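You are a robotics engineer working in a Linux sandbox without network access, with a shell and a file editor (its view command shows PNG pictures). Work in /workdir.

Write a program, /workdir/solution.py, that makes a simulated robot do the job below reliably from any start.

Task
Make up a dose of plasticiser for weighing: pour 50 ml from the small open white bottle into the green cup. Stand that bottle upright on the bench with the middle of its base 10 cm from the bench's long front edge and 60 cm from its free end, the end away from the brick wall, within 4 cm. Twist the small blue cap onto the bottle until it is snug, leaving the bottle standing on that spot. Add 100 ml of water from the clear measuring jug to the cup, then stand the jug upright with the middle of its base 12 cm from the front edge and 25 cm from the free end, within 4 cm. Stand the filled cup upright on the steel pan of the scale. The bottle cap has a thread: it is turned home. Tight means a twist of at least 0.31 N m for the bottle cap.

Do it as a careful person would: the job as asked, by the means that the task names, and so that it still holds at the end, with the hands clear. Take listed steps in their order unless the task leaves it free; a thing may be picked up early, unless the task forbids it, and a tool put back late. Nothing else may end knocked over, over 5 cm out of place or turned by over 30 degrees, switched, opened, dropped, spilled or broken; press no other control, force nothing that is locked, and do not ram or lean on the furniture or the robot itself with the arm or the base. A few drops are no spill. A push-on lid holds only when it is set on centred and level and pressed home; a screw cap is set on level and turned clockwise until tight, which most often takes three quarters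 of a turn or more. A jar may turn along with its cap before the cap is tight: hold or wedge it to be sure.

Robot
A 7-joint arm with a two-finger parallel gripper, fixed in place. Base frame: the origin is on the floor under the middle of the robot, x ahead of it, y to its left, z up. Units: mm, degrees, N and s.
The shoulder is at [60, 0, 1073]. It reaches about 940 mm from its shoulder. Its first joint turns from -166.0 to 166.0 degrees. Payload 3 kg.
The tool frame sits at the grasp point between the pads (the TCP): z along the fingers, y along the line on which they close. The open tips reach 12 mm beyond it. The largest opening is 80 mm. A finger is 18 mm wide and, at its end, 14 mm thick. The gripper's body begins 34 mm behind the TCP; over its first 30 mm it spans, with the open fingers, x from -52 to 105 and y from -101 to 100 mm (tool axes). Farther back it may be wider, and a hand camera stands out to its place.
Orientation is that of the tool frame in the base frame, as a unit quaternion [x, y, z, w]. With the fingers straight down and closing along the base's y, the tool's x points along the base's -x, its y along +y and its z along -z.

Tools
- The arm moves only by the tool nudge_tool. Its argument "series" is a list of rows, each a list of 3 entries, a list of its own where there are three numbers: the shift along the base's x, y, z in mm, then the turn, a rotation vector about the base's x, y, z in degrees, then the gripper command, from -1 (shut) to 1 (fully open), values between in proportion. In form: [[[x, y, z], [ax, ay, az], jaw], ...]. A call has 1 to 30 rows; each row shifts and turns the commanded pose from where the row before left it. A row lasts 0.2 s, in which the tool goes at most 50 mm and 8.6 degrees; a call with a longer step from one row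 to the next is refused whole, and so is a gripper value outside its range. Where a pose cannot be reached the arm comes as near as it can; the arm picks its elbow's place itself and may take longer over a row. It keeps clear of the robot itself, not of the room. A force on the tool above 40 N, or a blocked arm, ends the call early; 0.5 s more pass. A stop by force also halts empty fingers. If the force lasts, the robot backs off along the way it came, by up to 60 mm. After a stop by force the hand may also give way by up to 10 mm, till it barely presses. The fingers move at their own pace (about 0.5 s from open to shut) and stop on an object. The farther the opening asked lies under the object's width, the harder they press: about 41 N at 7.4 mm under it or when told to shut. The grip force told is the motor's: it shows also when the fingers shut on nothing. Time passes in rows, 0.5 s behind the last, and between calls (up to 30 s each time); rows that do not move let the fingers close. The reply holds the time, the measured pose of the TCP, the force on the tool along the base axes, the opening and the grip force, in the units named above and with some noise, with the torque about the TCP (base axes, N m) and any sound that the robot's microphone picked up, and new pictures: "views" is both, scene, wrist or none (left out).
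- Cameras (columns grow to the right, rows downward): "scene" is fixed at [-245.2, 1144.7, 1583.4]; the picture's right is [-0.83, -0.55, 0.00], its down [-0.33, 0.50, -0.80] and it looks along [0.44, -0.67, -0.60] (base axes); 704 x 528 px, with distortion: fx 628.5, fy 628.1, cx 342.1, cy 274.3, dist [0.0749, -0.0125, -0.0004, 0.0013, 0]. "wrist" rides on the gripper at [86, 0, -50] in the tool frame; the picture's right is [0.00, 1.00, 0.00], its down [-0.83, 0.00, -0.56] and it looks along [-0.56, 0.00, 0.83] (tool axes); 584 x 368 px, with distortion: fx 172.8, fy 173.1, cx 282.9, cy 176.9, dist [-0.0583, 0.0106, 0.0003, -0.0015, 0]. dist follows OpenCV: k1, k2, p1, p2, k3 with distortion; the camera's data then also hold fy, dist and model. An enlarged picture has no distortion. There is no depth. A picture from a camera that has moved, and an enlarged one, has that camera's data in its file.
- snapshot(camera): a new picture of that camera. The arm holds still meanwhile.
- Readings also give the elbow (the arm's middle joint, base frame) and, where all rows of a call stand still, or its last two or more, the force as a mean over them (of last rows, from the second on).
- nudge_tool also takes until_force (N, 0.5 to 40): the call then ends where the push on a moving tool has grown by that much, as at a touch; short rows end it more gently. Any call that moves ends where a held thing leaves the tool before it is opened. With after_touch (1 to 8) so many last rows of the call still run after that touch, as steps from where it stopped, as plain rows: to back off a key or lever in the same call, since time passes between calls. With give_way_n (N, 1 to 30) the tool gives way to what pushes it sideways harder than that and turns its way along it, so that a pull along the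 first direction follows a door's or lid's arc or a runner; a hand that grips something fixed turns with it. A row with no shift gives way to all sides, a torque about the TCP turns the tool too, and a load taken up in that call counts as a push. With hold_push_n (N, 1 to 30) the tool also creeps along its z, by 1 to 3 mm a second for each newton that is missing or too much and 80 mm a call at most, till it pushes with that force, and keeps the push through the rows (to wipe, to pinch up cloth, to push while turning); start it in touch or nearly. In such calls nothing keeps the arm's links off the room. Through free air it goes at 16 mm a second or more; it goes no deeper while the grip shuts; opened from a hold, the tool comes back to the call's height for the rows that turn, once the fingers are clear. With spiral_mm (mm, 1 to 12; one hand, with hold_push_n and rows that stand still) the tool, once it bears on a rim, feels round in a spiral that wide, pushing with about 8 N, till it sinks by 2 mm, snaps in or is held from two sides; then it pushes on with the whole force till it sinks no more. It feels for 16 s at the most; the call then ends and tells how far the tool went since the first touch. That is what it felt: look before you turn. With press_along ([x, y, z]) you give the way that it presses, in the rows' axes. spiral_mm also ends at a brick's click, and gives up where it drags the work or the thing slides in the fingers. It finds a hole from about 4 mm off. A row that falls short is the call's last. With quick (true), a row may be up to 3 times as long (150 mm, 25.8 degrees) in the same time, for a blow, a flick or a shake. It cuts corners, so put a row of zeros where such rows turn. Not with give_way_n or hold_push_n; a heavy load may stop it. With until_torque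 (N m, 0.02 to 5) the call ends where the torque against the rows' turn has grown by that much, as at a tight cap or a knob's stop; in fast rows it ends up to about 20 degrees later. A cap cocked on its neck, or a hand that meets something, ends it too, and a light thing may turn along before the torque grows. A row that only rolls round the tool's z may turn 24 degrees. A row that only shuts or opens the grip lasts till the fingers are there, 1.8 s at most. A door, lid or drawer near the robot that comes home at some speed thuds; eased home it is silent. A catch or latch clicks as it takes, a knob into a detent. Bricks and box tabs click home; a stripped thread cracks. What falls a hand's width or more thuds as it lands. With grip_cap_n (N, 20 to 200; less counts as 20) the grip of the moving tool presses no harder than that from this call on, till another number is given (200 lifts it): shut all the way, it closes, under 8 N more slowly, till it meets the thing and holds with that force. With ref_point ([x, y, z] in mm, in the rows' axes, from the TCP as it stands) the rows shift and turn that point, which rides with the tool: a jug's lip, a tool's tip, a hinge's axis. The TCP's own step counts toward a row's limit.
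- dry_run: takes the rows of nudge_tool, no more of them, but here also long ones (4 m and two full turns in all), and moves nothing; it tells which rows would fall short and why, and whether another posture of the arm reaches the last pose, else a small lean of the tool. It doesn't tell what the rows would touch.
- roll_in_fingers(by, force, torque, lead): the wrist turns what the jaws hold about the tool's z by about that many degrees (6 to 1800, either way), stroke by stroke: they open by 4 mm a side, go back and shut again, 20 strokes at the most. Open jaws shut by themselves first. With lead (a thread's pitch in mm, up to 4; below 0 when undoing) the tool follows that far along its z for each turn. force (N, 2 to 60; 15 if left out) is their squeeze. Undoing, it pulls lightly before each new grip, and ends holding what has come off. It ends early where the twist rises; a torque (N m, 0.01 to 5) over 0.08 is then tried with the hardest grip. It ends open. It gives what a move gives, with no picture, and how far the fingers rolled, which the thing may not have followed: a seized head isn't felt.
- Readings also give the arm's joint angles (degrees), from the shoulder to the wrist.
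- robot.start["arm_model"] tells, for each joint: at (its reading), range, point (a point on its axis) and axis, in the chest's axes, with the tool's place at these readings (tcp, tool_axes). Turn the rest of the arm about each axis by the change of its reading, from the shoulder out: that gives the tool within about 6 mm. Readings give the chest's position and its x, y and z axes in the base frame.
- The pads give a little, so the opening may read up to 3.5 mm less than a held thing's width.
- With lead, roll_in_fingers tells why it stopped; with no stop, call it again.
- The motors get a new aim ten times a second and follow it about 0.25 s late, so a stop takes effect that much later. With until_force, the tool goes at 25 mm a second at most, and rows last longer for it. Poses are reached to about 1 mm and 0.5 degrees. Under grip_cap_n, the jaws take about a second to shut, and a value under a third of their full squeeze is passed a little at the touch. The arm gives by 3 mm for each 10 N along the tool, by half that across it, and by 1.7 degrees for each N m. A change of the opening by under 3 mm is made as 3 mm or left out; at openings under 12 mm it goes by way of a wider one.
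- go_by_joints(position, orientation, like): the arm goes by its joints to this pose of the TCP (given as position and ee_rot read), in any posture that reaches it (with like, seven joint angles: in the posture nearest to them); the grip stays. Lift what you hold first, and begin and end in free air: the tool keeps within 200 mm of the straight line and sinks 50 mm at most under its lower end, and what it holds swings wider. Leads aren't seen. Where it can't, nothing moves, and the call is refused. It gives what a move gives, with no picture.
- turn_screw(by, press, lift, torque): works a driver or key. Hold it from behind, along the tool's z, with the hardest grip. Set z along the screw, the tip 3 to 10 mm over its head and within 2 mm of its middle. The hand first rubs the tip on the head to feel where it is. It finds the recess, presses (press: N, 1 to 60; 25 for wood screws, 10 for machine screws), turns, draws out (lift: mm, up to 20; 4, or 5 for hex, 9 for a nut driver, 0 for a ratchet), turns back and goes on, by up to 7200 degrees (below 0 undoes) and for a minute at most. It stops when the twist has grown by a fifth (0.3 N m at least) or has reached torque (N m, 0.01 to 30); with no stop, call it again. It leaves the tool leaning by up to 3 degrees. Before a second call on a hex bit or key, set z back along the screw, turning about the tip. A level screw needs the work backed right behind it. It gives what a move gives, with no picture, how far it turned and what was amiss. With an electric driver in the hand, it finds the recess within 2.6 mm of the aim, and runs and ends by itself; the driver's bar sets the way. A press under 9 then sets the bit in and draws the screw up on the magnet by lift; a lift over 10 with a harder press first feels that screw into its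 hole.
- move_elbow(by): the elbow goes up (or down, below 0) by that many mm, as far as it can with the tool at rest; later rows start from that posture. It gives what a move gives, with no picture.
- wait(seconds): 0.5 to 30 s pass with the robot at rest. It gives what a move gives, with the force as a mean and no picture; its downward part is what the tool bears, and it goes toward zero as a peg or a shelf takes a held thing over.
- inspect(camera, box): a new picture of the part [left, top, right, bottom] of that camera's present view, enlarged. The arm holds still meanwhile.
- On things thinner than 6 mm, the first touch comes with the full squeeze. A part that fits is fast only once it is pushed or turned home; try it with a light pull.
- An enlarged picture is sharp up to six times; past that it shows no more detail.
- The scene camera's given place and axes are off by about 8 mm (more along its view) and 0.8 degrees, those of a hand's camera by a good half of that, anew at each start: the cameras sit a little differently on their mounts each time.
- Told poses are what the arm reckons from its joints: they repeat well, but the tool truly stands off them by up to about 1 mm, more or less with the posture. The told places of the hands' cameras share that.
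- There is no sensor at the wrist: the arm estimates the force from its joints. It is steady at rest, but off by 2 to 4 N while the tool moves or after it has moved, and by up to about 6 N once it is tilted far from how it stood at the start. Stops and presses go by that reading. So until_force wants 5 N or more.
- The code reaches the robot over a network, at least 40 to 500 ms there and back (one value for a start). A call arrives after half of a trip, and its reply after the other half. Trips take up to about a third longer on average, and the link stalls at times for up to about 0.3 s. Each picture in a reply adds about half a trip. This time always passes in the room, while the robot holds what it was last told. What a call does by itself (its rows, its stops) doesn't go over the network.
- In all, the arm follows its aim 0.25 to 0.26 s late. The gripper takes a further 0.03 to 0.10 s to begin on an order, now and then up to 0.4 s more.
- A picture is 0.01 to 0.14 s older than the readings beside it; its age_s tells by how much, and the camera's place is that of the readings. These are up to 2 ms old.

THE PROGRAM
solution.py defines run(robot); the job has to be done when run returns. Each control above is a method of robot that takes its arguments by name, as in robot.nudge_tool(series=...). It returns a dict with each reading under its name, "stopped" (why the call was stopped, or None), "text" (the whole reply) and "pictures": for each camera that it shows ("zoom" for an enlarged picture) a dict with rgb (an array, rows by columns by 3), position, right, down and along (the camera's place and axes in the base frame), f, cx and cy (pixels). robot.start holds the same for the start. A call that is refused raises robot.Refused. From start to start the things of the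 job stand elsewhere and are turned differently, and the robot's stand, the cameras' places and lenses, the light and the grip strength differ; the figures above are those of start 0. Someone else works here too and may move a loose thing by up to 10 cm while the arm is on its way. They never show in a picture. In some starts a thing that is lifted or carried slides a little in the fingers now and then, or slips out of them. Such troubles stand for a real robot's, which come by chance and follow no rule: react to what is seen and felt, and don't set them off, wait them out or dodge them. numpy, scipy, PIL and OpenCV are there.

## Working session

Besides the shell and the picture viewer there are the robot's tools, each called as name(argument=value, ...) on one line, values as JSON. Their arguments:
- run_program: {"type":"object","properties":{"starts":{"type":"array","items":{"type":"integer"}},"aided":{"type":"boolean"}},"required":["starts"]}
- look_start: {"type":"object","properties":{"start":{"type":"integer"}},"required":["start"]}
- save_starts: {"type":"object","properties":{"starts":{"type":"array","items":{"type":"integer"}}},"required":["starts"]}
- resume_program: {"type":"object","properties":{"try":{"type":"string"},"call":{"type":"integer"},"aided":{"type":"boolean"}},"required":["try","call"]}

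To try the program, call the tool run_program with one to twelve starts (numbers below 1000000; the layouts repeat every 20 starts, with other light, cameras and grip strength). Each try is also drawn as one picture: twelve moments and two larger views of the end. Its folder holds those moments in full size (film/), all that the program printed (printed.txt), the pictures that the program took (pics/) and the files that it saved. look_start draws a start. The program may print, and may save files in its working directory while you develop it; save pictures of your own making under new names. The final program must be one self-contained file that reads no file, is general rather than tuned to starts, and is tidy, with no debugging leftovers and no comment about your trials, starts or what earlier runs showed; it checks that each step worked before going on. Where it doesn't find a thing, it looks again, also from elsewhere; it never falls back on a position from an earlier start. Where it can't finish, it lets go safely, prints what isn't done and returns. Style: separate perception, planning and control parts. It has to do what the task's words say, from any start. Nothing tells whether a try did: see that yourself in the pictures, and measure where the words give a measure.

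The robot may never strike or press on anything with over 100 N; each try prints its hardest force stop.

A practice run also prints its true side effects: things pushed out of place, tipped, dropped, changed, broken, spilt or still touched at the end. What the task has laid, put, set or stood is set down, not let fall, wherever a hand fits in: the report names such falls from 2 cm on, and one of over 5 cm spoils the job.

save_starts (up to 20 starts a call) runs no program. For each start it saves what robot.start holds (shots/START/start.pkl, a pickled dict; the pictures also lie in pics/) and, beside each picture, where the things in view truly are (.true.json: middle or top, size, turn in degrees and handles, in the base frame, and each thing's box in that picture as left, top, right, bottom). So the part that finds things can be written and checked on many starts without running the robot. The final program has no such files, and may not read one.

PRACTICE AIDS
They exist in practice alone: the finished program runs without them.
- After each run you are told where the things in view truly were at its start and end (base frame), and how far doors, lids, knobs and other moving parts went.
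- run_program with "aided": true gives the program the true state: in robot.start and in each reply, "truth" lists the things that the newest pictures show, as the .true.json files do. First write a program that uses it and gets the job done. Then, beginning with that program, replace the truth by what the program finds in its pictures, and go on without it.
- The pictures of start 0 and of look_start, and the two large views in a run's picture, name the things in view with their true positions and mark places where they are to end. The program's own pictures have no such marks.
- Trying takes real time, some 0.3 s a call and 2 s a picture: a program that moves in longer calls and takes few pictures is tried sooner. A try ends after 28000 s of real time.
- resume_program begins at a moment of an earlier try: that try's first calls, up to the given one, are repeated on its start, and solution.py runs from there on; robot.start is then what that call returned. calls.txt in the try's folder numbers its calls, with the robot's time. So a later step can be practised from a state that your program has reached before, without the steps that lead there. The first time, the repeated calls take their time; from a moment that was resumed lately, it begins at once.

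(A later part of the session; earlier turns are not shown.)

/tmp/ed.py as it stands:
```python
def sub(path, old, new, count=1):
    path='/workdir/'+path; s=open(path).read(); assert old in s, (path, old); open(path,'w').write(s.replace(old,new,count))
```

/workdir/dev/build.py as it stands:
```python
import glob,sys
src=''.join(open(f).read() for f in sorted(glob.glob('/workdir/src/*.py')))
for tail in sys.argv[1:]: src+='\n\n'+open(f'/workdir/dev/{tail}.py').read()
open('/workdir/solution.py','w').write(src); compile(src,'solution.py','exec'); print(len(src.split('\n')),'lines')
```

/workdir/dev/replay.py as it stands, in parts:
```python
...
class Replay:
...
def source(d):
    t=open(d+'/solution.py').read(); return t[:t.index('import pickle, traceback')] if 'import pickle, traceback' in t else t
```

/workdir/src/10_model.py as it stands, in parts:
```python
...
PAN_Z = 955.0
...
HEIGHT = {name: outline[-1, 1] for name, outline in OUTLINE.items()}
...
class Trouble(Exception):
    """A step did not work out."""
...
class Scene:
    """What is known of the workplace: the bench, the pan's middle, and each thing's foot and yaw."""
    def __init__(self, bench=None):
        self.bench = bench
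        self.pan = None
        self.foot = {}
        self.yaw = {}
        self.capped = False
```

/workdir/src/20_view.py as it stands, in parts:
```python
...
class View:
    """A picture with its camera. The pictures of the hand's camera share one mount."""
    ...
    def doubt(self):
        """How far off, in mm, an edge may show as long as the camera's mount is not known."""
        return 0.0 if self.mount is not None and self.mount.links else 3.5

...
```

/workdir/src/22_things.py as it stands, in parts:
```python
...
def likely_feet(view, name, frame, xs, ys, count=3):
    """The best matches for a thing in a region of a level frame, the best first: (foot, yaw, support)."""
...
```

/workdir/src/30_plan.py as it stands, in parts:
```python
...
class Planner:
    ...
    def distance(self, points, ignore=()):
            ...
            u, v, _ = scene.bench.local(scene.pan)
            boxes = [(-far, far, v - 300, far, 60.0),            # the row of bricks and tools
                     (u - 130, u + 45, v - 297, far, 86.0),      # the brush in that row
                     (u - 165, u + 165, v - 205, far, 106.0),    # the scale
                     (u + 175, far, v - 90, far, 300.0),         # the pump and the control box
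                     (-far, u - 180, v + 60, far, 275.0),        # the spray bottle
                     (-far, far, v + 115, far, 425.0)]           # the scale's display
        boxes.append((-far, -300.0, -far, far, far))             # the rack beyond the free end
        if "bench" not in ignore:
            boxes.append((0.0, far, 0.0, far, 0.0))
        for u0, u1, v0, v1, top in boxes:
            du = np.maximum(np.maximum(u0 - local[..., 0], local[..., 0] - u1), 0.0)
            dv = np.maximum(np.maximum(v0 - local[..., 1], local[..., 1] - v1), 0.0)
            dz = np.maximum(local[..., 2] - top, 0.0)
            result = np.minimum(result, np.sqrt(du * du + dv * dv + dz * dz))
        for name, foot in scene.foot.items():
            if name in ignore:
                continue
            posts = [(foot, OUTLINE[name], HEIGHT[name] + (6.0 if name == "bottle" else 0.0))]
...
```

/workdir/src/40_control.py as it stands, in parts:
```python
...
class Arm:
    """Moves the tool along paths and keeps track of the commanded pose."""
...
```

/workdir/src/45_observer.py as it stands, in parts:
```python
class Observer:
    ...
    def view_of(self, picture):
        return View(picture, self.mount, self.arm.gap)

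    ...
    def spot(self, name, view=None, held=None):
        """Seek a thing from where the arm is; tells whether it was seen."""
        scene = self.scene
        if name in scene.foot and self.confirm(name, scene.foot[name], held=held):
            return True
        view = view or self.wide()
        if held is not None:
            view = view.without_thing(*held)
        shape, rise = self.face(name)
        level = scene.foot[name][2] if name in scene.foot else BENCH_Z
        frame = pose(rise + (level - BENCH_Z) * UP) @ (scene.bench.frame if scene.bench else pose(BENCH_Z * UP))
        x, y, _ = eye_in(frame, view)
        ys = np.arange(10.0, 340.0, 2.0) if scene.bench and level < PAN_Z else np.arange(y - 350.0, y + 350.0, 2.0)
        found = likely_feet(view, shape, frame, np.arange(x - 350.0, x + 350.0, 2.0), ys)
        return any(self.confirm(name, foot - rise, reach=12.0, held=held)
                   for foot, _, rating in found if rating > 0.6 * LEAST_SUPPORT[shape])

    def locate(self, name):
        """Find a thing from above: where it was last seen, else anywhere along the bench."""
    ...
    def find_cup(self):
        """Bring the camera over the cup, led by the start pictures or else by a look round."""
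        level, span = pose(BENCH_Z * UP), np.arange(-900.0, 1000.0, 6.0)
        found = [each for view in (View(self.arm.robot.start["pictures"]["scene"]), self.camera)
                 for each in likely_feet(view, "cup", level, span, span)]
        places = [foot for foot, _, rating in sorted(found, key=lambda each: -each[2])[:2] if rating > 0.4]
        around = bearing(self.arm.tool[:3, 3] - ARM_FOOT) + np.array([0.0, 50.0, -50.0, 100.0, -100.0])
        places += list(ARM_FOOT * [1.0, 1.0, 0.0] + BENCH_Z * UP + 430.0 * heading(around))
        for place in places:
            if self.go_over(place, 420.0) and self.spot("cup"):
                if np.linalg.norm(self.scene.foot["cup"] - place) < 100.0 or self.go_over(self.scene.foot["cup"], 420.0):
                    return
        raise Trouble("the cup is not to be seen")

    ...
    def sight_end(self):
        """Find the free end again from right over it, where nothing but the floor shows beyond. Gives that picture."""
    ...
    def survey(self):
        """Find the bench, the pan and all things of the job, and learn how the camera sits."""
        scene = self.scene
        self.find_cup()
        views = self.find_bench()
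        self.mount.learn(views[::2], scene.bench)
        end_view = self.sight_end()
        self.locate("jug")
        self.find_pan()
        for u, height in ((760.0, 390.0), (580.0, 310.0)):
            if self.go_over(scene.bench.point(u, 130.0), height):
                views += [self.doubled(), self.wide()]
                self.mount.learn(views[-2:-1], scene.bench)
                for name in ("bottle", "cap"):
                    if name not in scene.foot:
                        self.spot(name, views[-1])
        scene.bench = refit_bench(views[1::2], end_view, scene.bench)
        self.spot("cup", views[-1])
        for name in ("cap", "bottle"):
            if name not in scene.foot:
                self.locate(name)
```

```bash
cd /workdir && sed -n 120,215p src/22_things.py; cat dev/showlog.py dev/replay.py dev/mont.py; python3 dev/showlog.py runs/036_start75 2>&1 | head -60
```

```text
def best_of(rate, start, steps, count=3, rounds=4):
    """Coarse-to-fine search on a grid round a start: (best point, its rating)."""
    best, steps = np.array(start, float), np.array(steps, float)
    for _ in range(rounds):
        spans = [np.arange(-count, count + 1) * step if step else [0.0] for step in steps]
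        tried = best + np.array(list(itertools.product(*spans)))
        ratings = rate(tried)
        best, steps, count = tried[np.argmax(ratings)], steps / 2.5, 2
    return best, float(ratings.max())


def fit_jug(view, foot, yaw, reach):
    """Fit the jug near this foot, seeking its yaw all round if none is given: (foot, yaw, support)."""
    key = np.r_[foot, yaw or 0.0, 0.0]
    grain = view.grain(foot + HEIGHT["jug"] * UP)
    scale, step = (1.2, 2.0 * grain) if grain > 0.8 else (2.0, 2.0)

    def lines(keys):
        return support(view, [jug_contour(eye_in(stance(key), view))], stance(keys), scale, 0.5)

    def all_round(keys):
        return (support(view, jug_marks(), stance(keys), max(2.2, 1.7 * grain), 0.85)
                + 1.5 * support(view, [Contour(jug_lines())], stance(keys), scale, 0.85))

    key, _ = best_of(lines, key, [step, step, 0, 0, 0], int(np.ceil(reach / step)), 2)
    if yaw is None:
        shifts = np.arange(-2.0, 2.5) * 0.9 * step
        turned = key + np.array(list(itertools.product(shifts, shifts, [0.0], np.arange(0.0, 360.0, 5.0), [0.0])))
        key, _ = best_of(all_round, turned[np.argmax(all_round(turned))], [1.0, 1.0, 0, 1.5, 0], 2, 2)
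    else:
        key, _ = best_of(lines, key, [1.0, 1.0, 0, 3.0, 0], 3, 2)
    return key[:3], key[3], float(lines(key[None])[0])


def fit_thing(view, name, foot, yaw=None, reach=6.0):
    """Fit an upright thing near this foot: (foot, yaw, support)."""
    if name == "jug":
        return fit_jug(view.without_green(), foot, yaw, reach)
    key = np.r_[foot, 0.0, 0.0]
    edges = [silhouette(name, view.eye - foot)]
    width = max(1.0, view.doubt, 1.7 * view.grain(foot + HEIGHT[name] * UP))
    key, rating = best_of(lambda keys: support(view, edges, stance(keys), width, 0.5),
                          key, [0.8 * width, 0.8 * width, 0, 0, 0], int(np.ceil(reach / 0.8 / width)), 4)
    return key[:3], 0.0, rating


def ring_map(view, name, frame, xs, ys):
    """How much each cell of a level grid looks like the foot of this thing."""
    cell = xs[1] - xs[0]
    pad = int(90.0 / cell)
    wide = grid(frame, *[np.arange(-pad, len(each) + pad) * cell + each[0] for each in (xs, ys)])

    def moved(chart, offset):
        column, row = np.round(offset[:2] / cell).astype(int) + pad
        return chart[row:row + len(ys), column:column + len(xs)]

    votes = []
    if name == "jug":
        view = view.without_green()
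        for radius, height in ((JUG_RIM[-1, 1], HEIGHT["jug"]), OUTLINE["jug"][0]):
            for angle in np.arange(0.0, 180.0, 12.0):
                chart = view.alignment(wide + height * UP, frame[:3, :3] @ heading(angle + 90.0), 1.2)
                votes += [moved(chart, side * radius * heading(angle)) for side in (-1.0, 1.0)]
    for channel, height, taps, full in RINGS.get(name, ()):
        chart = view.sample(channel, wide + height * UP)
        votes += [np.clip(sum(weight * moved(chart, radius * radial) for radius, weight in taps) / full, -1.0, 1.0)
                  for radial in circle(1.0, 40)]
    return np.nan_to_num(votes).mean(0)


def likely_feet(view, name, frame, xs, ys, count=3):
    """The best matches for a thing in a region of a level frame, the best first: (foot, yaw, support)."""
    ratings = ring_map(view, name, frame, xs, ys)
    feet = grid(frame, xs, ys)
    found = []
    for _ in range(count):
        foot = feet[np.unravel_index(np.argmax(ratings), ratings.shape)]
        found.append(fit_thing(view, name, foot, reach=12.0))
        ratings = np.where(np.linalg.norm(feet - foot, axis=2) < 30.0, -1.0, ratings)
    return sorted(found, key=lambda each: -each[2])


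def has_dark_mouth(view, foot):
    """Whether the top of a bottle at this foot shows an opening."""
    top = foot + HEIGHT["bottle"] * UP
    away = (top - view.eye) * [1.0, 1.0, 0.0] / (view.eye[2] - top[2])
    if np.linalg.norm(away) > 0.8:
        return True
    inside = view.sample("light", top - 9.0 * away + circle(3.0, 8))
    rim = view.sample("light", top + circle(MOUTH_RADIUS, 24))
    return bool(np.nanmedian(np.r_[rim, -9.0]) - np.nanmedian(np.r_[inside, 9.0]) > 0.5)
import pickle,sys,numpy as np
L=pickle.load(open(sys.argv[1]+'/log.pkl','rb')); a=int(sys.argv[2]) if len(sys.argv)>2 else 0; b=int(sys.argv[3]) if len(sys.argv)>3 else len(L)
for i,(n,k,r) in enumerate(L):
    if a<=i<b:
        s=k.get('series'); kk={x:y for x,y in k.items() if x not in('series','position','orientation','like')}
        print(i,n,(len(s),np.sum([x[0] for x in s],0).round(1).tolist(),np.sum([x[1] for x in s],0).round(0).tolist()) if s else '',kk,r.get('t'),r.get('position'),r.get('force'),r.get('wrist_torque'),r.get('finger_gap'),(r.get('stopped') or '')[:40])
"""Replay a run's logged replies into its own solution.py (or the current source)."""
import sys,glob,pickle,numpy as np
from PIL import Image
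class Stop(BaseException): pass
class Replay:
    class Refused(Exception): pass
    def __init__(s,d,upto=10**9,check=True):
        s.L=pickle.load(open(d+'/log.pkl','rb')); files=sorted(glob.glob(d+'/pics/*.png')); s.files={}; k=0
        for i,(n,kw,r) in enumerate(s.L):
            for c in sorted(r['cams']): s.files[i,c]=files[k] if k<len(files) else None; k+=1
        s.i=0; s.upto=upto; s.start=s.reply(0); s.check=check
    def reply(s,i):
        r=dict(s.L[i][2]); r['pictures']={c:dict(p,rgb=np.array(Image.open(s.files[i,c]).convert('RGB'))) for c,p in r['cams'].items()}; return r
    def __getattr__(s,n):
        def f(**k):
            if s.i+1>=min(s.upto,len(s.L)): s.last=(n,k); raise Stop()
            if s.L[s.i+1][0]!=n:
                print('refused at',s.i,n,k if n!='nudge_tool' else ''); raise s.Refused('replay')
            s.i+=1; return s.reply(s.i)
        return f
def source(d):
    t=open(d+'/solution.py').read(); return t[:t.index('import pickle, traceback')] if 'import pickle, traceback' in t else t
import sys
from PIL import Image, ImageDraw
def mont(files,out,cols=2,scale=1.0,label=True):
    ims=[Image.open(f).convert('RGB') if isinstance(f,str) else Image.fromarray(f) for f in files]
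    w=max(i.width for i in ims); h=max(i.height for i in ims)
    w=int(w*scale);h=int(h*scale)
    rows=(len(ims)+cols-1)//cols
    M=Image.new('RGB',(w*cols,h*rows))
    for k,(f,i) in enumerate(zip(files,ims)):
        i=i.resize((int(i.width*scale),int(i.height*scale)),Image.LANCZOS)
        if label and isinstance(f,str): ImageDraw.Draw(i).text((3,3),'/'.join(f.split('/')[-3:]).replace('/pics',''),fill=(255,0,255))
        M.paste(i,((k%cols)*w,(k//cols)*h))
    M.save(out)
if __name__=='__main__':
    mont(sys.argv[4:],sys.argv[1],int(sys.argv[2]),float(sys.argv[3]))
0 start  {} 0.0 [393.4, 66.9, 1223.6] [0.0, 0.0, 0.0] [0.0, 0.0, 0.0] 80.0 
1 go_by_joints  {} 1.9 [258.5, 309.0, 1180.5] [-1.2, 0.1, -0.1] [0.02, -0.13, -0.01] 80.0 
2 snapshot  {'camera': 'wrist'} None None None None None 
3 inspect  {'camera': 'wrist', 'box': [237, 135, 334, 213]} None None None None None 
4 inspect  {'camera': 'wrist', 'box': [140, 88, 432, 272]} None None None None None 
5 snapshot  {'camera': 'wrist'} None None None None None 
6 go_by_joints  {} 5.9 [216.3, 405.7, 1138.4] [-0.5, 1.3, 0.9] [0.02, -0.16, 0.0] 80.0 
7 go_by_joints  {} 8.2 [40.4, 536.7, 1150.3] [0.4, -0.1, 0.2] [0.06, 0.06, 0.19] 80.0 
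8 inspect  {'camera': 'wrist', 'box': [140, 88, 432, 272]} None None None None None 
9 snapshot  {'camera': 'wrist'} None None None None None 
10 go_by_joints  {} 10.9 [-10.9, 579.3, 1137.5] [1.1, -0.7, -0.4] [0.17, 0.19, 0.08] 80.0 
11 go_by_joints  {} 13.0 [-24.7, 623.3, 1150.0] [-0.9, -1.0, -1.1] [0.1, -0.04, -0.07] 80.0 
12 inspect  {'camera': 'wrist', 'box': [140, 88, 432, 272]} None None None None None 
13 snapshot  {'camera': 'wrist'} None None None None None 
14 go_by_joints  {} 16.3 [21.0, 667.5, 1142.4] [-1.2, 0.4, 0.8] [0.01, -0.14, -0.1] 80.0 
15 go_by_joints  {} 18.7 [50.0, 695.6, 1122.3] [-1.2, -0.2, 1.9] [0.07, -0.25, 0.11] 80.0 
16 go_by_joints  {} 21.0 [51.8, 710.1, 1107.9] [-1.1, 0.3, 0.9] [-0.02, -0.21, 0.07] 80.0 
17 go_by_joints  {} 23.3 [17.6, 707.2, 1102.7] [-0.7, 1.5, 1.5] [-0.04, -0.2, 0.14] 80.0 
18 snapshot  {'camera': 'wrist'} None None None None None 
19 go_by_joints  {} 25.5 [52.0, 638.0, 1100.8] [-1.0, 1.3, 1.4] [0.01, -0.22, 0.03] 80.0 
20 go_by_joints  {} 27.3 [99.0, 568.2, 1130.3] [-0.7, 1.9, 1.2] [-0.09, -0.17, 0.01] 80.0 
21 snapshot  {'camera': 'wrist'} None None None None None 
22 inspect  {'camera': 'wrist', 'box': [55, 122, 229, 301]} None None None None None 
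23 inspect  {'camera': 'wrist', 'box': [210, 38, 391, 218]} None None None None None 
24 go_by_joints  {} 33.0 [46.6, 448.7, 1130.5] [0.3, 0.3, 1.7] [-0.03, 0.04, 0.13] 80.0 
25 inspect  {'camera': 'wrist', 'box': [186, 83, 372, 269]} None None None None None 
26 snapshot  {'camera': 'wrist'} None None None None None 
27 inspect  {'camera': 'wrist', 'box': [186, 86, 372, 272]} None None None None None 
28 inspect  {'camera': 'wrist', 'box': [54, 0, 230, 169]} None None None None None 
29 go_by_joints  {} 39.0 [140.1, 407.5, 1105.8] [-0.4, 1.0, -0.7] [0.06, -0.17, 0.09] 80.0 
30 go_by_joints  {} 41.1 [219.3, 366.1, 1109.4] [-0.7, 1.9, 0.1] [-0.3, -0.11, 0.1] 80.0 
31 go_by_joints  {} 43.1 [303.6, 311.4, 1130.1] [-0.2, -0.8, 0.3] [0.06, 0.1, 0.06] 80.0 
32 inspect  {'camera': 'wrist', 'box': [105, 0, 283, 129]} None None None None None 
33 snapshot  {'camera': 'wrist'} None None None None None 
34 inspect  {'camera': 'wrist', 'box': [105, 0, 284, 140]} None None None None None 
35 go_by_joints  {} 48.1 [408.7, 265.0, 1141.5] [-1.3, 0.9, -0.1] [-0.1, -0.13, 0.01] 80.0 
36 go_by_joints  {} 50.1 [498.5, 184.8, 1130.4] [-1.3, 1.7, -0.6] [-0.21, -0.06, 0.21] 80.0 
37 inspect  {'camera': 'wrist', 'box': [0, 0, 584, 100]} None None None None None 
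38 snapshot  {'camera': 'wrist'} None None None None None 
39 inspect  {'camera': 'wrist', 'box': [418, 99, 584, 268]} None None None None None 
40 go_by_joints  {} 54.9 [568.8, 100.1, 1117.7] [-0.7, 1.7, 1.6] [-0.04, -0.1, 0.07] 80.0 
41 go_by_joints  {} 56.7 [625.8, 34.7, 1130.0] [-0.7, 1.5, 1.2] [-0.06, -0.12, 0.06] 80.0 
42 inspect  {'camera': 'wrist', 'box': [0, 0, 515, 368]} None None None None None 
43 snapshot  {'camera': 'wrist'} None None None None None 
44 inspect  {'camera': 'wrist', 'box': [46, 85, 222, 265]} None None None None None 
45 nudge_tool (7, [-6.6, 39.0, 57.7], [0.0, 0.0, 0.0]) {} 61.8 [619.3, 74.0, 1187.5] [-1.2, 0.9, 0.1] [-0.05, -0.22, 0.23] 80.0 
46 go_by_joints  {} 64.2 [399.3, 274.7, 1223.4] [0.2, 0.2, 1.4] [0.27, -0.01, 0.05] 80.0 
47 go_by_joints  {} 66.0 [172.6, 305.7, 1180.4] [1.0, 1.1, 0.3] [-0.04, 0.14, -0.01] 80.0 
48 inspect  {'camera': 'wrist', 'box': [234, 141, 331, 218]} None None None None None 
49 snapshot  {'camera': 'wrist'} None None None None None 
50 inspect  {'camera': 'wrist', 'box': [229, 143, 326, 221]} None None None None None 
51 go_by_joints  {} 69.8 [489.6, 41.3, 1198.4] [-0.1, 1.0, -0.2] [-0.15, 0.02, 0.04] 80.0 
52 go_by_joints  {} 72.4 [405.1, -415.6, 1180.0] [-0.2, 0.0, -0.2] [0.06, 0.15, 0.04] 80.0 
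53 inspect  {'camera': 'wrist', 'box': [321, 0, 418, 61]} None None None None None 
54 snapshot  {'camera': 'wrist'} None None None None None 
55 go_by_joints  {} 75.3 [526.2, 71.9, 1180.3] [-1.1, 1.6, -0.1] [-0.13, -0.09, 0.19] 80.0 
56 inspect  {'camera': 'wrist', 'box': [383, 61, 480, 137]} None None None None None 
57 snapshot  {'camera': 'wrist'} None None None None None 
58 inspect  {'camera': 'wrist', 'box': [380, 65, 478, 140]} None None None None None 
59 go_by_joints  {} 78.3 [199.4, 350.6, 1179.8] [-0.3, 1.3, 1.7] [0.09, -0.19, -0.11] 80.0 
```

```bash
cd /workdir && cat > /tmp/rp.py <<'E'
import sys; sys.path.insert(0,'/workdir/dev')
from replay import *
d=sys.argv[1]; upto=int(sys.argv[2])
G={}; exec(source(d) if len(sys.argv)<4 else ''.join(open(f).read() for f in sorted(glob.glob('/workdir/src/*.py'))),G)
np.set_printoptions(precision=2,suppress=True,linewidth=200)
R=Replay(d,upto)
def wrap_(owner,name,after):
    f=owner[name] if isinstance(owner,dict) else getattr(owner,name)
    def g(*a,**k):
        r=f(*a,**k); after(r,*a,**k); return r
    if isinstance(owner,dict): owner[name]=g
    else: setattr(owner,name,g)
wrap_(G,'fit_thing',lambda r,v,n,f,yaw=None,reach=6.: print(R.i,'fit',n,r[0][:2].round(1),round(r[1]),round(r[2],2),'f',round(v.lens[0,0])))
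wrap_(G['Mount'],'learn',lambda r,m,v,b: print(R.i,'mount',m.error,[len(l[0][1]) for l in m.links]))
try: G['run'](R)
except Stop: pass
E
python3 /tmp/rp.py runs/036_start75 90; ls runs/036_start75/pics | head -30
```

```text
0 fit cup [213.  320.8] 0 0.74 f 499
0 fit cup [214.7 335.5] 0 0.36 f 499
0 fit cup [221.4 326.3] 0 0.39 f 499
0 fit cup [215.7 308.6] 0 0.76 f 173
0 fit cup [223.2 298.8] 0 0.32 f 173
0 fit cup [804.1 656.3] 0 0.37 f 173
2 fit cup [209.  314.3] 0 0.8 f 173
2 fit cup [221.3 314.9] 0 0.25 f 173
2 fit cup [210.6 324.7] 0 0.31 f 173
3 fit cup [210.5 314.1] 0 0.92 f 819
13 mount [ 1.19  4.37  3.58  0.48  0.62 -0.08] [91]
21 fit jug [ 90.9 456.1] 324 0.33 f 173
21 fit jug [280.3 605.5] 65 0.35 f 173
21 fit jug [372.2 486.5] 146 0.11 f 173
22 fit jug [262.5 606.3] 79 0.36 f 333
23 fit jug [ 89.9 448.7] 130 0.44 f 340
25 fit jug [ 85.5 449.3] 55 0.36 f 335
26 fit jug [ 86. 449.] 56 0.37 f 173
26 fit jug [220.5 635.6] 94 0.25 f 173
26 fit jug [262.6 593.3] 358 0.11 f 173
27 fit jug [ 85.6 449.4] 56 0.36 f 335
28 fit jug [218.  636.2] 192 0.14 f 352
32 fit jug [ 92.5 442.9] 350 0.2 f 449
33 fit jug [350.7 513.6] 353 0.22 f 173
33 fit jug [298.  582.4] 185 0.21 f 173
33 fit jug [ 98.  436.2] 3 0.26 f 173
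34 fit jug [ 83.  447.2] 352 0.26 f 416
37 fit jug [ 96.5 442.7] 115 0.39 f 160
38 fit jug [437.7 148.1] 15 0.16 f 173
38 fit jug [337.6 531.8] 110 0.25 f 173
38 fit jug [408.4 463.6] 102 0.21 f 173
39 fit jug [335.7 540.3] 6 0.14 f 350
42 fit jug [ 54.1 412.9] -4 0.0 f 161
43 fit jug [829.5  58.5] 4 0.22 f 173
43 fit jug [944.9 -81.7] 270 0.19 f 173
43 fit jug [828.   23.9] 5 0.28 f 173
44 fit jug [828.   24.8] 5 0.23 f 331
Mishap: the jug is not to be seen.
45 fit cup [213.  320.8] 0 0.74 f 499
45 fit cup [214.7 335.5] 0 0.36 f 499
45 fit cup [221.4 326.3] 0 0.39 f 499
45 fit cup [ 428.  -341.8] 0 0.38 f 173
45 fit cup [ 392.  -368.5] 0 0.59 f 173
45 fit cup [ 384.  -378.6] 0 0.72 f 173
48 fit cup [202.1 322. ] 0 0.36 f 830
49 fit cup [203.1 321. ] 0 0.72 f 173
49 fit cup [216.3 322. ] 0 0.23 f 173
49 fit cup [206.3 333.4] 0 0.25 f 173
50 fit cup [200.9 319.7] 0 0.36 f 820
53 fit cup [200.6 304.2] 0 0.0 f 892
54 fit cup [412.3  80.2] 0 0.13 f 173
54 fit cup [592.5  -3.6] 0 0.06 f 173
54 fit cup [545.9  52.4] 0 0.06 f 173
56 fit cup [219.8 311.5] 0 0.47 f 757
57 fit cup [220.6 311.1] 0 0.83 f 173
57 fit cup [243.8 300.7] 0 0.31 f 173
57 fit cup [232.8 288.8] 0 0.3 f 173
58 fit cup [221.9 312.8] 0 0.52 f 769
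68 mount [ 3.2  -0.34 -8.18  0.3   0.46 -0.16] [91, 168, 63, 129, 251, 81, 66, 22, 97, 124, 89]
76 fit jug [ 84.7 447.7] 286 0.6 f 360
83 mount [ 3.79 -0.43 -8.33  0.3   0.39 -0.11] [91, 168, 63, 129, 251, 81, 66, 22, 97, 124, 89, 58, 7, 93, 9]
83 fit bottle [437.  155.9] 0 0.95 f 173
83 fit bottle [536.4 286.4] 0 0.04 f 173
83 fit bottle [671.7 143.2] 0 0.16 f 173
84 fit bottle [437.9 155. ] 0 0.98 f 924
84 fit cap [500.1  79.2] 0 0.67 f 173
84 fit cap [460.6 390.7] 0 0.26 f 173
84 fit cap [454.8 470.9] 0 0.33 f 173
85 fit cap [501.   77.7] 0 0.68 f 1014
88 mount [ 3.33 -1.02 -8.68  0.23  0.46 -0.11] [91, 168, 63, 129, 251, 81, 66, 22, 97, 124, 89, 58, 7, 93, 9, 128, 73, 134, 76, 97]
89 fit cup [212.9 321.8] 0 0.24 f 583
89 fit cup [207.2 320.3] 0 0.82 f 173
89 fit cup [197.8 318.9] 0 0.32 f 173
89 fit cup [199.1 330.1] 0 0.26 f 173
000_scene.json
000_scene.png
000_wrist.json
000_wrist.png
002_wrist.json
002_wrist.png
003_zoom.json
003_zoom.png
004_zoom.json
004_zoom.png
005_wrist.json
005_wrist.png
009_zoom.json
009_zoom.png
010_wrist.json
010_wrist.png
014_zoom.json
014_zoom.png
015_wrist.json
015_wrist.png
022_wrist.json
022_wrist.png
025_wrist.json
025_wrist.png
026_zoom.json
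026_zoom.png
028_zoom.json
028_zoom.png
030_zoom.json
030_zoom.png
```

```bash
cd /workdir && for s in 69 51 44 21 32 26 74; do echo == $s; python3 /tmp/rp.py runs/036_start$s 90 | grep -E "mount|fit jug" ; done
```

```text
== 69
15 mount [  4.48  -0.33 -12.19  -0.23   0.45  -0.26] [39, 34, 140, 11, 79, 97]
19 fit jug [ 70.1 398.9] 181 0.58 f 173
19 fit jug [-280.7  304.2] 175 0.49 f 173
19 fit jug [-207.7  311.1] 54 0.25 f 173
20 fit jug [ 70.5 399.3] 184 0.49 f 360
23 fit jug [ 69.7 398.9] 180 0.56 f 362
29 mount [  4.2   -0.64 -12.11  -0.27   0.49  -0.29] [39, 34, 140, 11, 79, 97, 82, 4]
35 mount [  3.24  -2.03 -12.09  -0.46   0.61  -0.3 ] [39, 34, 140, 11, 79, 97, 82, 4, 88, 5, 102]
== 51
12 mount [-0.57  2.43 -2.06  0.48  0.43 -0.06] [33, 94]
19 fit jug [278.7 183.5] 358 0.61 f 173
19 fit jug [385.8 364.4] 184 0.24 f 173
19 fit jug [366.6 381.8] 269 0.18 f 173
20 fit jug [279.5 183.1] 358 0.56 f 344
23 fit jug [278.1 184.5] -3 0.55 f 342
29 mount [-0.88  5.24 -1.23  0.85  0.49 -0.09] [33, 94, 88]
35 mount [ 1.94  1.75 -1.23  0.43  0.14 -0.21] [33, 94, 88, 76, 81]
== 44
22 mount [-1.74  3.33 -5.69  0.02  0.16 -0.15] [28, 26, 132, 25, 130, 133, 25, 153, 140, 143]
26 fit jug [ 318.7 -142.2] 73 0.58 f 173
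26 fit jug [531.  -42.2] 64 0.18 f 173
26 fit jug [253.2 226. ] 84 0.42 f 173
27 fit jug [ 319.9 -144.6] 188 0.56 f 350
30 fit jug [ 319.7 -144. ] 187 0.51 f 353
37 mount [-1.67  3.23 -5.74  0.    0.15 -0.16] [28, 26, 132, 25, 130, 133, 25, 153, 140, 143, 109]
43 mount [-1.83  3.24 -5.75  0.    0.17 -0.15] [28, 26, 132, 25, 130, 133, 25, 153, 140, 143, 109, 95, 82]
== 21
11 mount [-0.8   5.22  6.32 -0.54  0.41 -0.11] [118]
15 fit jug [ 71.8 441. ] 165 0.59 f 173
15 fit jug [-201.4  292.2] 224 0.38 f 173
15 fit jug [-181.2  294.3] 42 0.38 f 173
16 fit jug [ 72.4 440.8] 165 0.56 f 332
20 fit jug [ 77.6 447.4] 164 0.52 f 335
27 mount [ 3.28  6.03  5.84 -0.55  0.41  0.42] [118, 37]
35 mount [ 2.41  5.8   5.66 -0.56  0.51  0.36] [118, 37, 98, 59]
== 32
14 mount [-0.5   0.34 -4.33 -0.03  0.36  0.1 ] [54, 38, 87]
21 fit jug [ 78.9 443.7] 64 0.61 f 173
21 fit jug [113.5 445.5] 234 0.27 f 173
21 fit jug [ 73.7 311.3] 243 0.12 f 173
22 fit jug [ 78.5 443.7] 64 0.56 f 350
29 mount [ 0.39 -0.63 -3.78 -0.17  0.23  0.1 ] [54, 38, 87, 61]
35 mount [-0.    0.25 -3.7  -0.07  0.26  0.1 ] [54, 38, 87, 61, 89, 63]
== 26
11 mount [ 2.23 -0.72  1.03  0.88  0.03 -0.04] [25, 10, 124]
15 fit jug [ 71.7 340.2] 179 0.56 f 173
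15 fit jug [ -9.4 543.5] 132 0.22 f 173
15 fit jug [ 18.8 544.4] 226 0.21 f 173
16 fit jug [ 71.7 340.6] 183 0.51 f 334
18 fit jug [ 72.7 340.2] 180 0.56 f 341
25 mount [ 1.63 -0.07  1.26  0.97  0.07 -0.01] [25, 10, 124, 41]
30 mount [ 1.6  -1.13  1.26  0.84  0.06 -0.  ] [25, 10, 124, 41, 94, 5, 63]
== 74
13 mount [-0.68 -0.06  0.55 -0.33 -0.29  0.28] [33, 96]
19 fit jug [105.6 464.1] 74 0.6 f 173
19 fit jug [-238.8  353.2] 38 0.41 f 173
19 fit jug [ 39.3 642.4] 154 0.23 f 173
20 fit jug [106.2 463.9] 73 0.54 f 341
26 mount [-0.34  0.16  0.63 -0.31 -0.34  0.29] [33, 96, 59]
31 mount [-1.2  -0.2   0.67 -0.35 -0.23  0.28] [33, 96, 59, 126, 26, 71]
```

```bash
cd /workdir && python3 - <<'E'
import sys; sys.path.insert(0,'/tmp')
from ed import sub
sub('src/45_observer.py','''        end_view = self.sight_end()
        self.locate("jug")
''','''        end_view = self.sight_end()
''')
sub('src/45_observer.py','''        for name in ("cap", "bottle"):
            if name not in scene.foot:
                self.locate(name)''','''        for name in ("cap", "bottle", "jug"):
            if name not in scene.foot:
                self.locate(name)
        scene.surveyed = True''')
sub('src/10_model.py','''        self.capped = False
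''','''        self.surveyed = False
        self.capped = False
''')
sub('src/30_plan.py','''        if "bench" not in ignore:
            boxes.append((0.0, far, 0.0, far, 0.0))
''','''        if "bench" not in ignore:
            boxes.append((0.0, far, 0.0, far, 0.0 if scene.surveyed else HEIGHT["bottle"]))
''')
sub('src/20_view.py','''        return 0.0 if self.mount is not None and self.mount.links else 3.5''','''        return 0.0 if self.mount is not None and len(self.mount.links) >= 3 else 3.5''')
sub('src/45_observer.py','''        ys = np.arange(10.0, 340.0, 2.0) if scene.bench and level < PAN_Z else np.arange(y - 350.0, y + 350.0, 2.0)
        found = likely_feet(view, shape, frame, np.arange(x - 350.0, x + 350.0, 2.0), ys)
''','''        xs = np.arange(max(x - 350.0, 10.0) if scene.bench else x - 350.0, x + 350.0, 2.0)
        ys = np.arange(10.0, 340.0, 2.0) if scene.bench and level < PAN_Z else np.arange(y - 350.0, y + 350.0, 2.0)
        found = likely_feet(view, shape, frame, xs, ys)
''')
E
grep -n "surveyed\|Scene(" -r src dev/*.py | head -20; cat src/35_manoeuvre.py
```

```text
src/60_job.py:15:        self.arm, self.scene = Arm(robot), Scene()
src/30_plan.py:134:            boxes.append((0.0, far, 0.0, far, 0.0 if scene.surveyed else HEIGHT["bottle"]))
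src/45_observer.py:203:        scene.surveyed = True
src/10_model.py:153:        self.surveyed = False
dev/world.py:10:    scene=scene or Scene()


# ---- grips, and the ways that the held things take

LIP = {"bottle": 16.0, "jug": JUG_SPOUT}
POUR_TILTS = {"bottle": (44.0, 96.0), "jug": (40.0, 80.0)}      # from where the lip is kept over the cup; the most
CARRY_HEIGHT = 115.0
GAUGE_HEIGHT = 330.0                # of the camera
YAW_STEP = 15.0

# A way to take a thing up: how good it is, the grip, the thing's yaw, the posture at the hover, where it is to go.
Plan = collections.namedtuple("Plan", "merit grip yaw hover goal")


class Grip:
    """A way to hold a thing: the tool's pose and its way in, both in the thing's frame."""

    def __init__(self, name, tool, way_in, opening, gap, gauges=()):
        self.name = name
        self.held = np.linalg.inv(tool)
        self.way_in = np.array(way_in, float)       # offsets from the grasp, the farthest first
        self.opening = opening                      # on the way in
        self.gap = gap                              # least and most opening that means a hold
        self.gauges = gauges                        # (tilt, offset of the cup from the camera) with a free view

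    def tool_at(self, key, offset=(0.0, 0.0, 0.0)):
        return stance(key) @ pose(offset) @ np.linalg.inv(self.held)

    def entry(self, keys, step=30.0):
        """Tool paths from the hover to the grasp for things at these stances."""
        corners = np.vstack([self.way_in, np.zeros(3)])
        offsets = [corners[:1]] + [np.linspace(a, b, int(np.linalg.norm(b - a) / step) + 2)[1:]
                                   for a, b in zip(corners, corners[1:])]
        return np.stack([self.tool_at(keys, offset) for offset in np.vstack(offsets)], -3)

    def rate(self, planner, joints, keys, touching=()):
        """How the arm would follow as it carries the thing through key stances."""
        return planner.without(self.name).follow(joints, key_path(keys, self.held), np.mean(self.gap),
                                                 load_balls(self.name, self.held), touching)


def bottle_grip():
    """Round the body, from the side; the bottle pours away from the hand."""
    return Grip("bottle", aimed_pose([-6.0, 0.0, 80.0], [1.0, 0.0, -0.2126], UP), [[-70, 0, 120], [-70, 0, 0]],
                80.0, (62.0, 74.0), [(44.0, np.array([0.0, side * 190.0, 0.0])) for side in (-1, 1)])


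def rim_grip(name, angle, side, slant=0.0, depth=18.0):
    """A pinch of the wall from above, at this angle round the rim, the hand slanted along the wall."""
    (low, _), (high, height) = OUTLINE[name]
    lean = (high - low) / height
    outward, along = heading(angle), side * heading(angle + 90.0)
    tool = aimed_pose((high - 1.0 - lean * depth) * outward + (height - depth) * UP, -UP - lean * outward, along)
    tool = tool @ pose(turn=[0.0, slant, 0.0])
    back = -tool[:3, 2]
    return Grip(name, tool, [100.0 * back + 30.0 * outward * (name == "cup"), 35.0 * back], 30.0, (0.6, 7.0),
                [(0.0, 145.0 * outward - 40.0 * along)])


def cap_grip():
    return Grip("cap", aimed_pose([0.0, 0.0, 13.5], -UP, heading(0.0)), [[0, 0, 90], [0, 0, 35]], 58.0, (33.0, 40.0))


def upright_key(foot, yaw, lift=0.0):
    return np.r_[foot + lift * UP, yaw, 0.0]


def merit_of(safety, travel):
    return safety - travel / 3000.0


def entries(planner, grip, keys, lift):
    """Ways to take a thing up from these stances: (index of the stance, hover posture, safety, lifted posture)."""
    keys = np.array(keys)
    paths = grip.entry(keys)
    index, hover = postures(paths[:, 0])
    if not len(index):
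        return index, hover, np.zeros(0), hover
    safety, joints, _ = planner.follow(hover, paths[index], grip.opening, touching=(grip.name, "bench"))
    lifts = np.stack([keys[index], keys[index] + [0.0, 0.0, lift, 0.0, 0.0]], 1)
    lift_safety, joints, _ = planner.follow(joints, key_path(lifts, grip.held), grip.opening, touching=(grip.name, "bench"))
    return index, hover, np.minimum(safety, lift_safety), joints


def safest(safety, joints, keep):
    """Indices of the few safest postures."""
    order = np.argsort(-safety - joint_margin(joints) / 1000.0)[:keep]
    return order[safety[order] >= safety[order[0]] - 0.25]


def transfers(key, goal, yaw, height):
    """Key stances from where a thing is held to just over its goal: straight, coming down early, and bowed."""
    top = max(key[2], BENCH_Z + height)
    start, end, over = np.r_[key[:2], top, key[3:]], np.r_[goal[:2], top, yaw, 0.0], upright_key(goal, yaw, 30.0)
    middle = (start + end) / 2.0
    bow = np.r_[130.0 * heading(bearing(middle[:3] - ARM_FOOT)), 0.0, 0.0]
    return [[key, start, np.r_[middle[:4], 0.0], end, over],
            [key, start, middle, np.r_[(middle[:3] + end[:3]) / 2.0, end[3:]], over],
            [key, start, middle + bow, end, over]]


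def placings(planner, grip, joints, keys, goal, height):
    """For each posture and stance the best way to put the held thing down: (merits, key stances)."""
    turns = np.arange(-150.0, 151.0, YAW_STEP * 2)
    paths = np.array([path for key in keys for turn in turns for path in transfers(key, goal, key[3] + turn, height)])
    index = np.repeat(np.arange(len(keys)), len(paths) // len(keys))
    safety, joints, travel = grip.rate(planner, joints[index], paths)
    yaws = paths[:, -1, 3]
    stands = np.array([upright_key(goal, yaw) for yaw in yaws])
    leave = planner.without(grip.name).follow(joints, grip.entry(stands)[:, ::-1], grip.opening, touching=("bench",))[0]
    if grip.name == "jug":
        handles = goal - JUG_HANDLE[1] * heading(yaws) + 40.0 * UP
        leave = np.minimum(leave, planner.distance(handles, ("jug", "bench")) / 60.0)
    merit = merit_of(np.minimum(safety, leave), travel).reshape(len(keys), -1)
    return merit.max(1), paths[np.arange(len(keys)) * merit.shape[1] + merit.argmax(1)]


# ---- pouring

def pour_key(name, cup, yaw, tilt):
    """The stance that holds the lip as low over the cup as the vessel's side allows."""
    height = HEIGHT[name]
    heights = np.linspace(0.0, height, 60)
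    radii = np.interp(heights, OUTLINE[name][:, 1], OUTLINE[name][:, 0])
    radii = np.maximum(radii, LIP[name] - 0.6 * (height - heights))
    c, s = np.cos(np.radians(tilt)), np.sin(np.radians(tilt))
    ahead, above = radii * c + heights * s, heights * c - radii * s
    back = 12.0 + ahead[-1]
    outside = np.maximum(back - ahead - OUTLINE["cup"][-1, 0], 0.0)
    room = 26.0
    needed = HEIGHT["cup"] + np.sqrt(np.maximum(room ** 2 - outside ** 2, 0.0)) - above
    lift = max(needed[outside < room].max(), 38.0 - above.min())
    return np.r_[cup - back * heading(yaw) + lift * UP, yaw, tilt]


class Pouring:
    """The stances of a vessel that pours into the cup, and the search for good headings for them."""

    def __init__(self, planner, grip, goal):
        self.planner, self.grip, self.goal = planner, grip, goal
        self.low, self.high = POUR_TILTS[grip.name]

    @property
    def cup(self):
        return self.planner.scene.foot["cup"]

    def gauge_key(self, yaw, side):
        """The stance from which the camera looks past the vessel into the cup."""
        tilt, offset = self.grip.gauges[side]
        key = np.array([0.0, 0.0, 0.0, yaw, tilt])
        camera = (self.grip.tool_at(key) @ WRIST_CAMERA)[:3, 3]
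        key[:3] = self.cup + GAUGE_HEIGHT * UP - carried(pose(turn=[0, 0, yaw]), offset) - camera
        return key

    def to_gauge(self, key, yaw, side):
        gauge = self.gauge_key(yaw, side)
        return [key, np.r_[key[:2], max(key[2], gauge[2]), key[3:]], gauge]

    def tilting(self, yaw, start, end, count=None):
        tilts = np.linspace(start, end, count or int(abs(end - start) / 6.0) + 2)
        return [pour_key(self.grip.name, self.cup, yaw, tilt) for tilt in tilts]

    def dip(self, yaw, side, tilt):
        """From the gauging stance to pouring at this tilt."""
        gauge, keys = self.gauge_key(yaw, side), self.tilting(yaw, self.low, tilt)
        return [gauge, np.r_[keys[0][:2], max(gauge[2], keys[0][2]), keys[0][3:]]] + keys

    def headings(self, joints, keys, keep=12):
        """The best of all ways on from these postures and stances: (merit, which of them, yaw, side)."""
        options = list(itertools.product(range(len(keys)), np.arange(-180.0, 181.0, YAW_STEP), range(len(self.grip.gauges))))
        options = [(i, keys[i, 3] + turn, side) for i, turn, side in options]
        safety, joints, travel = self.grip.rate(self.planner, joints[[i for i, _, _ in options]],
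                                                [self.to_gauge(keys[i], yaw, side) for i, yaw, side in options])
        good = np.flatnonzero(safety >= min(safety.max(), LEAST_SAFETY))
        dip_safety, _, dip_travel = self.grip.rate(self.planner, joints[good],
                                                   [self.dip(*options[i][1:], self.high) for i in good], ("cup",))
        merit = merit_of(np.minimum(safety[good], dip_safety), travel[good] + dip_travel)
        best = np.argsort(-merit)[:keep]
        gauges = np.array([self.gauge_key(*options[i][1:]) for i in good[best]])
        merit = np.minimum(merit[best], 0.1 + placings(self.planner, self.grip, joints[good[best]], gauges,
                                                       self.goal, CARRY_HEIGHT)[0])
        return (merit.max(),) + options[good[best[np.argmax(merit)]]]

    def pickings(self, yaws):
        """The best way to pick the vessel up with one of these yaws: (merit, yaw, posture at the hover)."""
        foot = self.planner.scene.foot[self.grip.name]
        index, hover, safety, joints = entries(self.planner, self.grip, [upright_key(foot, yaw) for yaw in yaws], CARRY_HEIGHT)
        if not len(index):
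            return -np.inf, 0.0, None
        good = safest(safety, joints, 10)
        merit, which, _, _ = self.headings(joints[good], np.array([upright_key(foot, yaws[i], CARRY_HEIGHT) for i in index[good]]))
        return min(merit, safety[good[which]]), yaws[index[good[which]]], hover[good[which]]


def vessel_plans(planner, name, goal):
    """Ways to take up a vessel for pouring. The jug is pinched beside its handle, where it hangs steadiest."""
    if name == "bottle":
        grip = bottle_grip()
        merit, yaw, hover = Pouring(planner, grip, goal).pickings(np.arange(0.0, 360.0, YAW_STEP))
        return [Plan(merit, grip, yaw, hover, goal)]
    plans = []
    for liking, angle, slants in ((1.0, 153.0, (0.0,)), (0.9, 153.0, (15.0, -15.0)), (0.6, 125.0, (0.0, 15.0, -15.0))):
        for way_round, side, slant in itertools.product((1, -1), (1, -1), slants):
            grip = rim_grip(name, way_round * angle, side, slant, 16.0 if slant else 22.0)
            merit, yaw, hover = Pouring(planner, grip, goal).pickings([planner.scene.yaw[name]])
            plans.append(Plan(liking * merit, grip, yaw, hover, goal))
        if max(plan.merit for plan in plans) > 0.55 * liking:
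            break
    return plans


def capacity(name):
    """How much a vessel keeps at each tilt: (tilts, volumes)."""
    inner = INNER[name]
    x, z = np.meshgrid(np.arange(-60.0, 60.0, 0.25), np.arange(inner[0, 1], HEIGHT[name], 0.25))
    cells = 2.0 * np.sqrt(np.maximum(np.interp(z, inner[:, 1], inner[:, 0]) ** 2 - x * x, 0.0)) * 0.25 ** 2 / 1000.0
    tilts = np.arange(POUR_TILTS[name][0], POUR_TILTS[name][1] + 0.1, 2.0)
    return tilts, np.array([cells[(z - HEIGHT[name]) * np.cos(tilt) < (x - LIP[name] + 2.5) * np.sin(tilt)].sum()
                            for tilt in np.radians(tilts)])


def next_tilt(name, tilt, amount):
    """The tilt that pours this amount at the most from a vessel that has run dry at a given tilt."""
    tilts, volumes = capacity(name)
    return float(np.interp(amount - np.interp(tilt, tilts, volumes), -volumes, tilts))


# ---- the cup and the cap

CUP_CARRY_HEIGHT = 200.0
CAP_CARRY_HEIGHT = 210.0
STROKE = (-150.0, 65.0)             # the last joint's angles between which the cap is turned


def cup_plans(planner, goals):
    """Ways to take up the cup for one of these goals, the first liked best."""
    foot, yaws = planner.scene.foot["cup"], np.arange(0.0, 360.0, 20.0)
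    plans = []
    for slant, side in itertools.product((0.0, 20.0), (1, -1)):
        grip = rim_grip("cup", 0.0, side, slant, 18.0 if slant else 22.0)
        index, hover, safety, joints = entries(planner, grip, [upright_key(foot, yaw) for yaw in yaws], CUP_CARRY_HEIGHT)
        if not len(index):
            continue
        good = safest(safety, joints, 24)
        keys = np.array([upright_key(foot, yaws[i], CUP_CARRY_HEIGHT) for i in index[good]])
        for goal in goals:
            merit = np.minimum(safety[good], placings(planner, grip, joints[good], keys, goal, CUP_CARRY_HEIGHT)[0])
            best = good[np.argmax(merit)]
            liking = 1.0 - slant / 70.0 - np.linalg.norm(goal - goals[0]) / 200.0
            plans.append(Plan(merit.max() * liking, grip, yaws[index[best]], hover[best], goal))
            if merit.max() > 0.9:
                break
        if max(plan.merit for plan in plans) > 0.72:
            break
    return plans


def cap_plans(planner):
    """Ways to take up the cap that leave room for a second grip a quarter turn on, and for the way to the bottle."""
    foot, yaws, grip = planner.scene.foot["cap"], np.arange(0.0, 360.0, YAW_STEP), cap_grip()
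    index, hover, safety, joints = entries(planner, grip, [upright_key(foot, yaw) for yaw in yaws], 25.0)
    if not len(index):
        return []
    bottle = planner.scene.foot["bottle"]
    stops = ((foot, 0.0, 25.0), (foot, 90.0, 25.0), (foot, 90.0, 0.0), (foot, 90.0, CAP_CARRY_HEIGHT),
             (bottle, 90.0, CAP_CARRY_HEIGHT))
    keys = [[upright_key(place, yaws[i] + turn, lift) for place, turn, lift in stops] for i in index]
    way_safety, joints, _ = planner.follow(joints, key_path(keys, grip.held), grip.opening, touching=("cap", "bench"))
    merit = np.minimum(safety, way_safety) - np.abs(np.degrees(joints[:, 6]) - np.mean(STROKE)) / 1000.0
    return [Plan(merit[i], grip, yaws[index[i]], hover[i], None) for i in np.argsort(-merit)[:4]]


def plans_over_cap(planner, foot):
    """Ways to grip the cap where it sits on the bottle, at the start of a stroke."""
    yaws, grip = np.arange(0.0, 360.0, YAW_STEP), cap_grip()
    index, hover, safety, joints = entries(planner.without("bottle"), grip, [upright_key(foot, yaw) for yaw in yaws], 1.0)
    merit = safety - np.abs(np.degrees(joints[:, 6]) - STROKE[0]) / 500.0
    return [Plan(merit[i], grip, yaws[index[i]], hover[i], None) for i in np.argsort(-merit)[:4]]


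def room_at(planner, name, places):
    """How much room a thing would have at each of these places."""
    balls = body_balls(name)[:8 * max(1, int(HEIGHT[name] / 35))]
    return (planner.distance(places[:, None] + balls[:, :3], (name, "bench")) - balls[:, 3]).min(1)


def free_spot(planner, name, spot, reach=21.0):
    """The place on the bench near a spot that leaves a thing room: (place, room)."""
    places = spot + np.vstack([np.zeros((1, 3))] + [circle(reach * share, 16) for share in (0.33, 0.67, 1.0)])
    room = np.minimum(room_at(planner, name, places), planner.scene.bench.local(places)[:, 1] - OUTLINE[name][0, 0] + 15.0)
    best = np.argmax(np.minimum(room, 35.0) - 10.0 * np.linalg.norm(places - spot, axis=1) / reach)
    return places[best], room[best]


def clear_place(planner):
    """A place for the cup between the two spots that is out of the way of both."""
    scene = planner.scene
    places = grid(scene.bench.frame, np.arange(330.0, 560.0, 10.0), np.arange(80.0, 200.0, 10.0)).reshape(-1, 3)
    room = room_at(planner, "cup", places)
    for name, spot in SPOTS.items():
        apart = np.linalg.norm(places - scene.bench.point(*spot), axis=1)
        room = np.minimum(room, apart - OUTLINE[name][:, 0].max() - OUTLINE["cup"][-1, 0])
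    return places[np.argmax(room)]
```

```bash
cd /workdir && python3 - <<'E'
import sys; sys.path.insert(0,'/tmp')
from ed import sub
sub('src/45_observer.py','''        found = [each for view in (View(self.arm.robot.start["pictures"]["scene"]), self.camera)
                 for each in likely_feet(view, "cup", level, span, span)]
''','''        pictures = self.arm.robot.start["pictures"]
        found = [each for view in (View(pictures["scene"]), self.view_of(pictures["wrist"]))
                 for each in likely_feet(view, "cup", level, span, span)]
''')
sub('dev/world.py','''    scene=scene or Scene()
''','''    scene=scene or Scene(); scene.surveyed=True
''')
E
cat > dev/tail_refuse.py <<'E'

_call=Arm.call; _n=[0]
def _c(self,control,**k):
    _n[0]+=control=='go_by_joints'
    if control=='go_by_joints' and _n[0]%2==0: raise Trouble('test refusal')
    _call(self,control,**k)
Arm.call=_c
E
python3 dev/build.py tail_log tail_survey tail_refuse
```

```text
2347 lines
```

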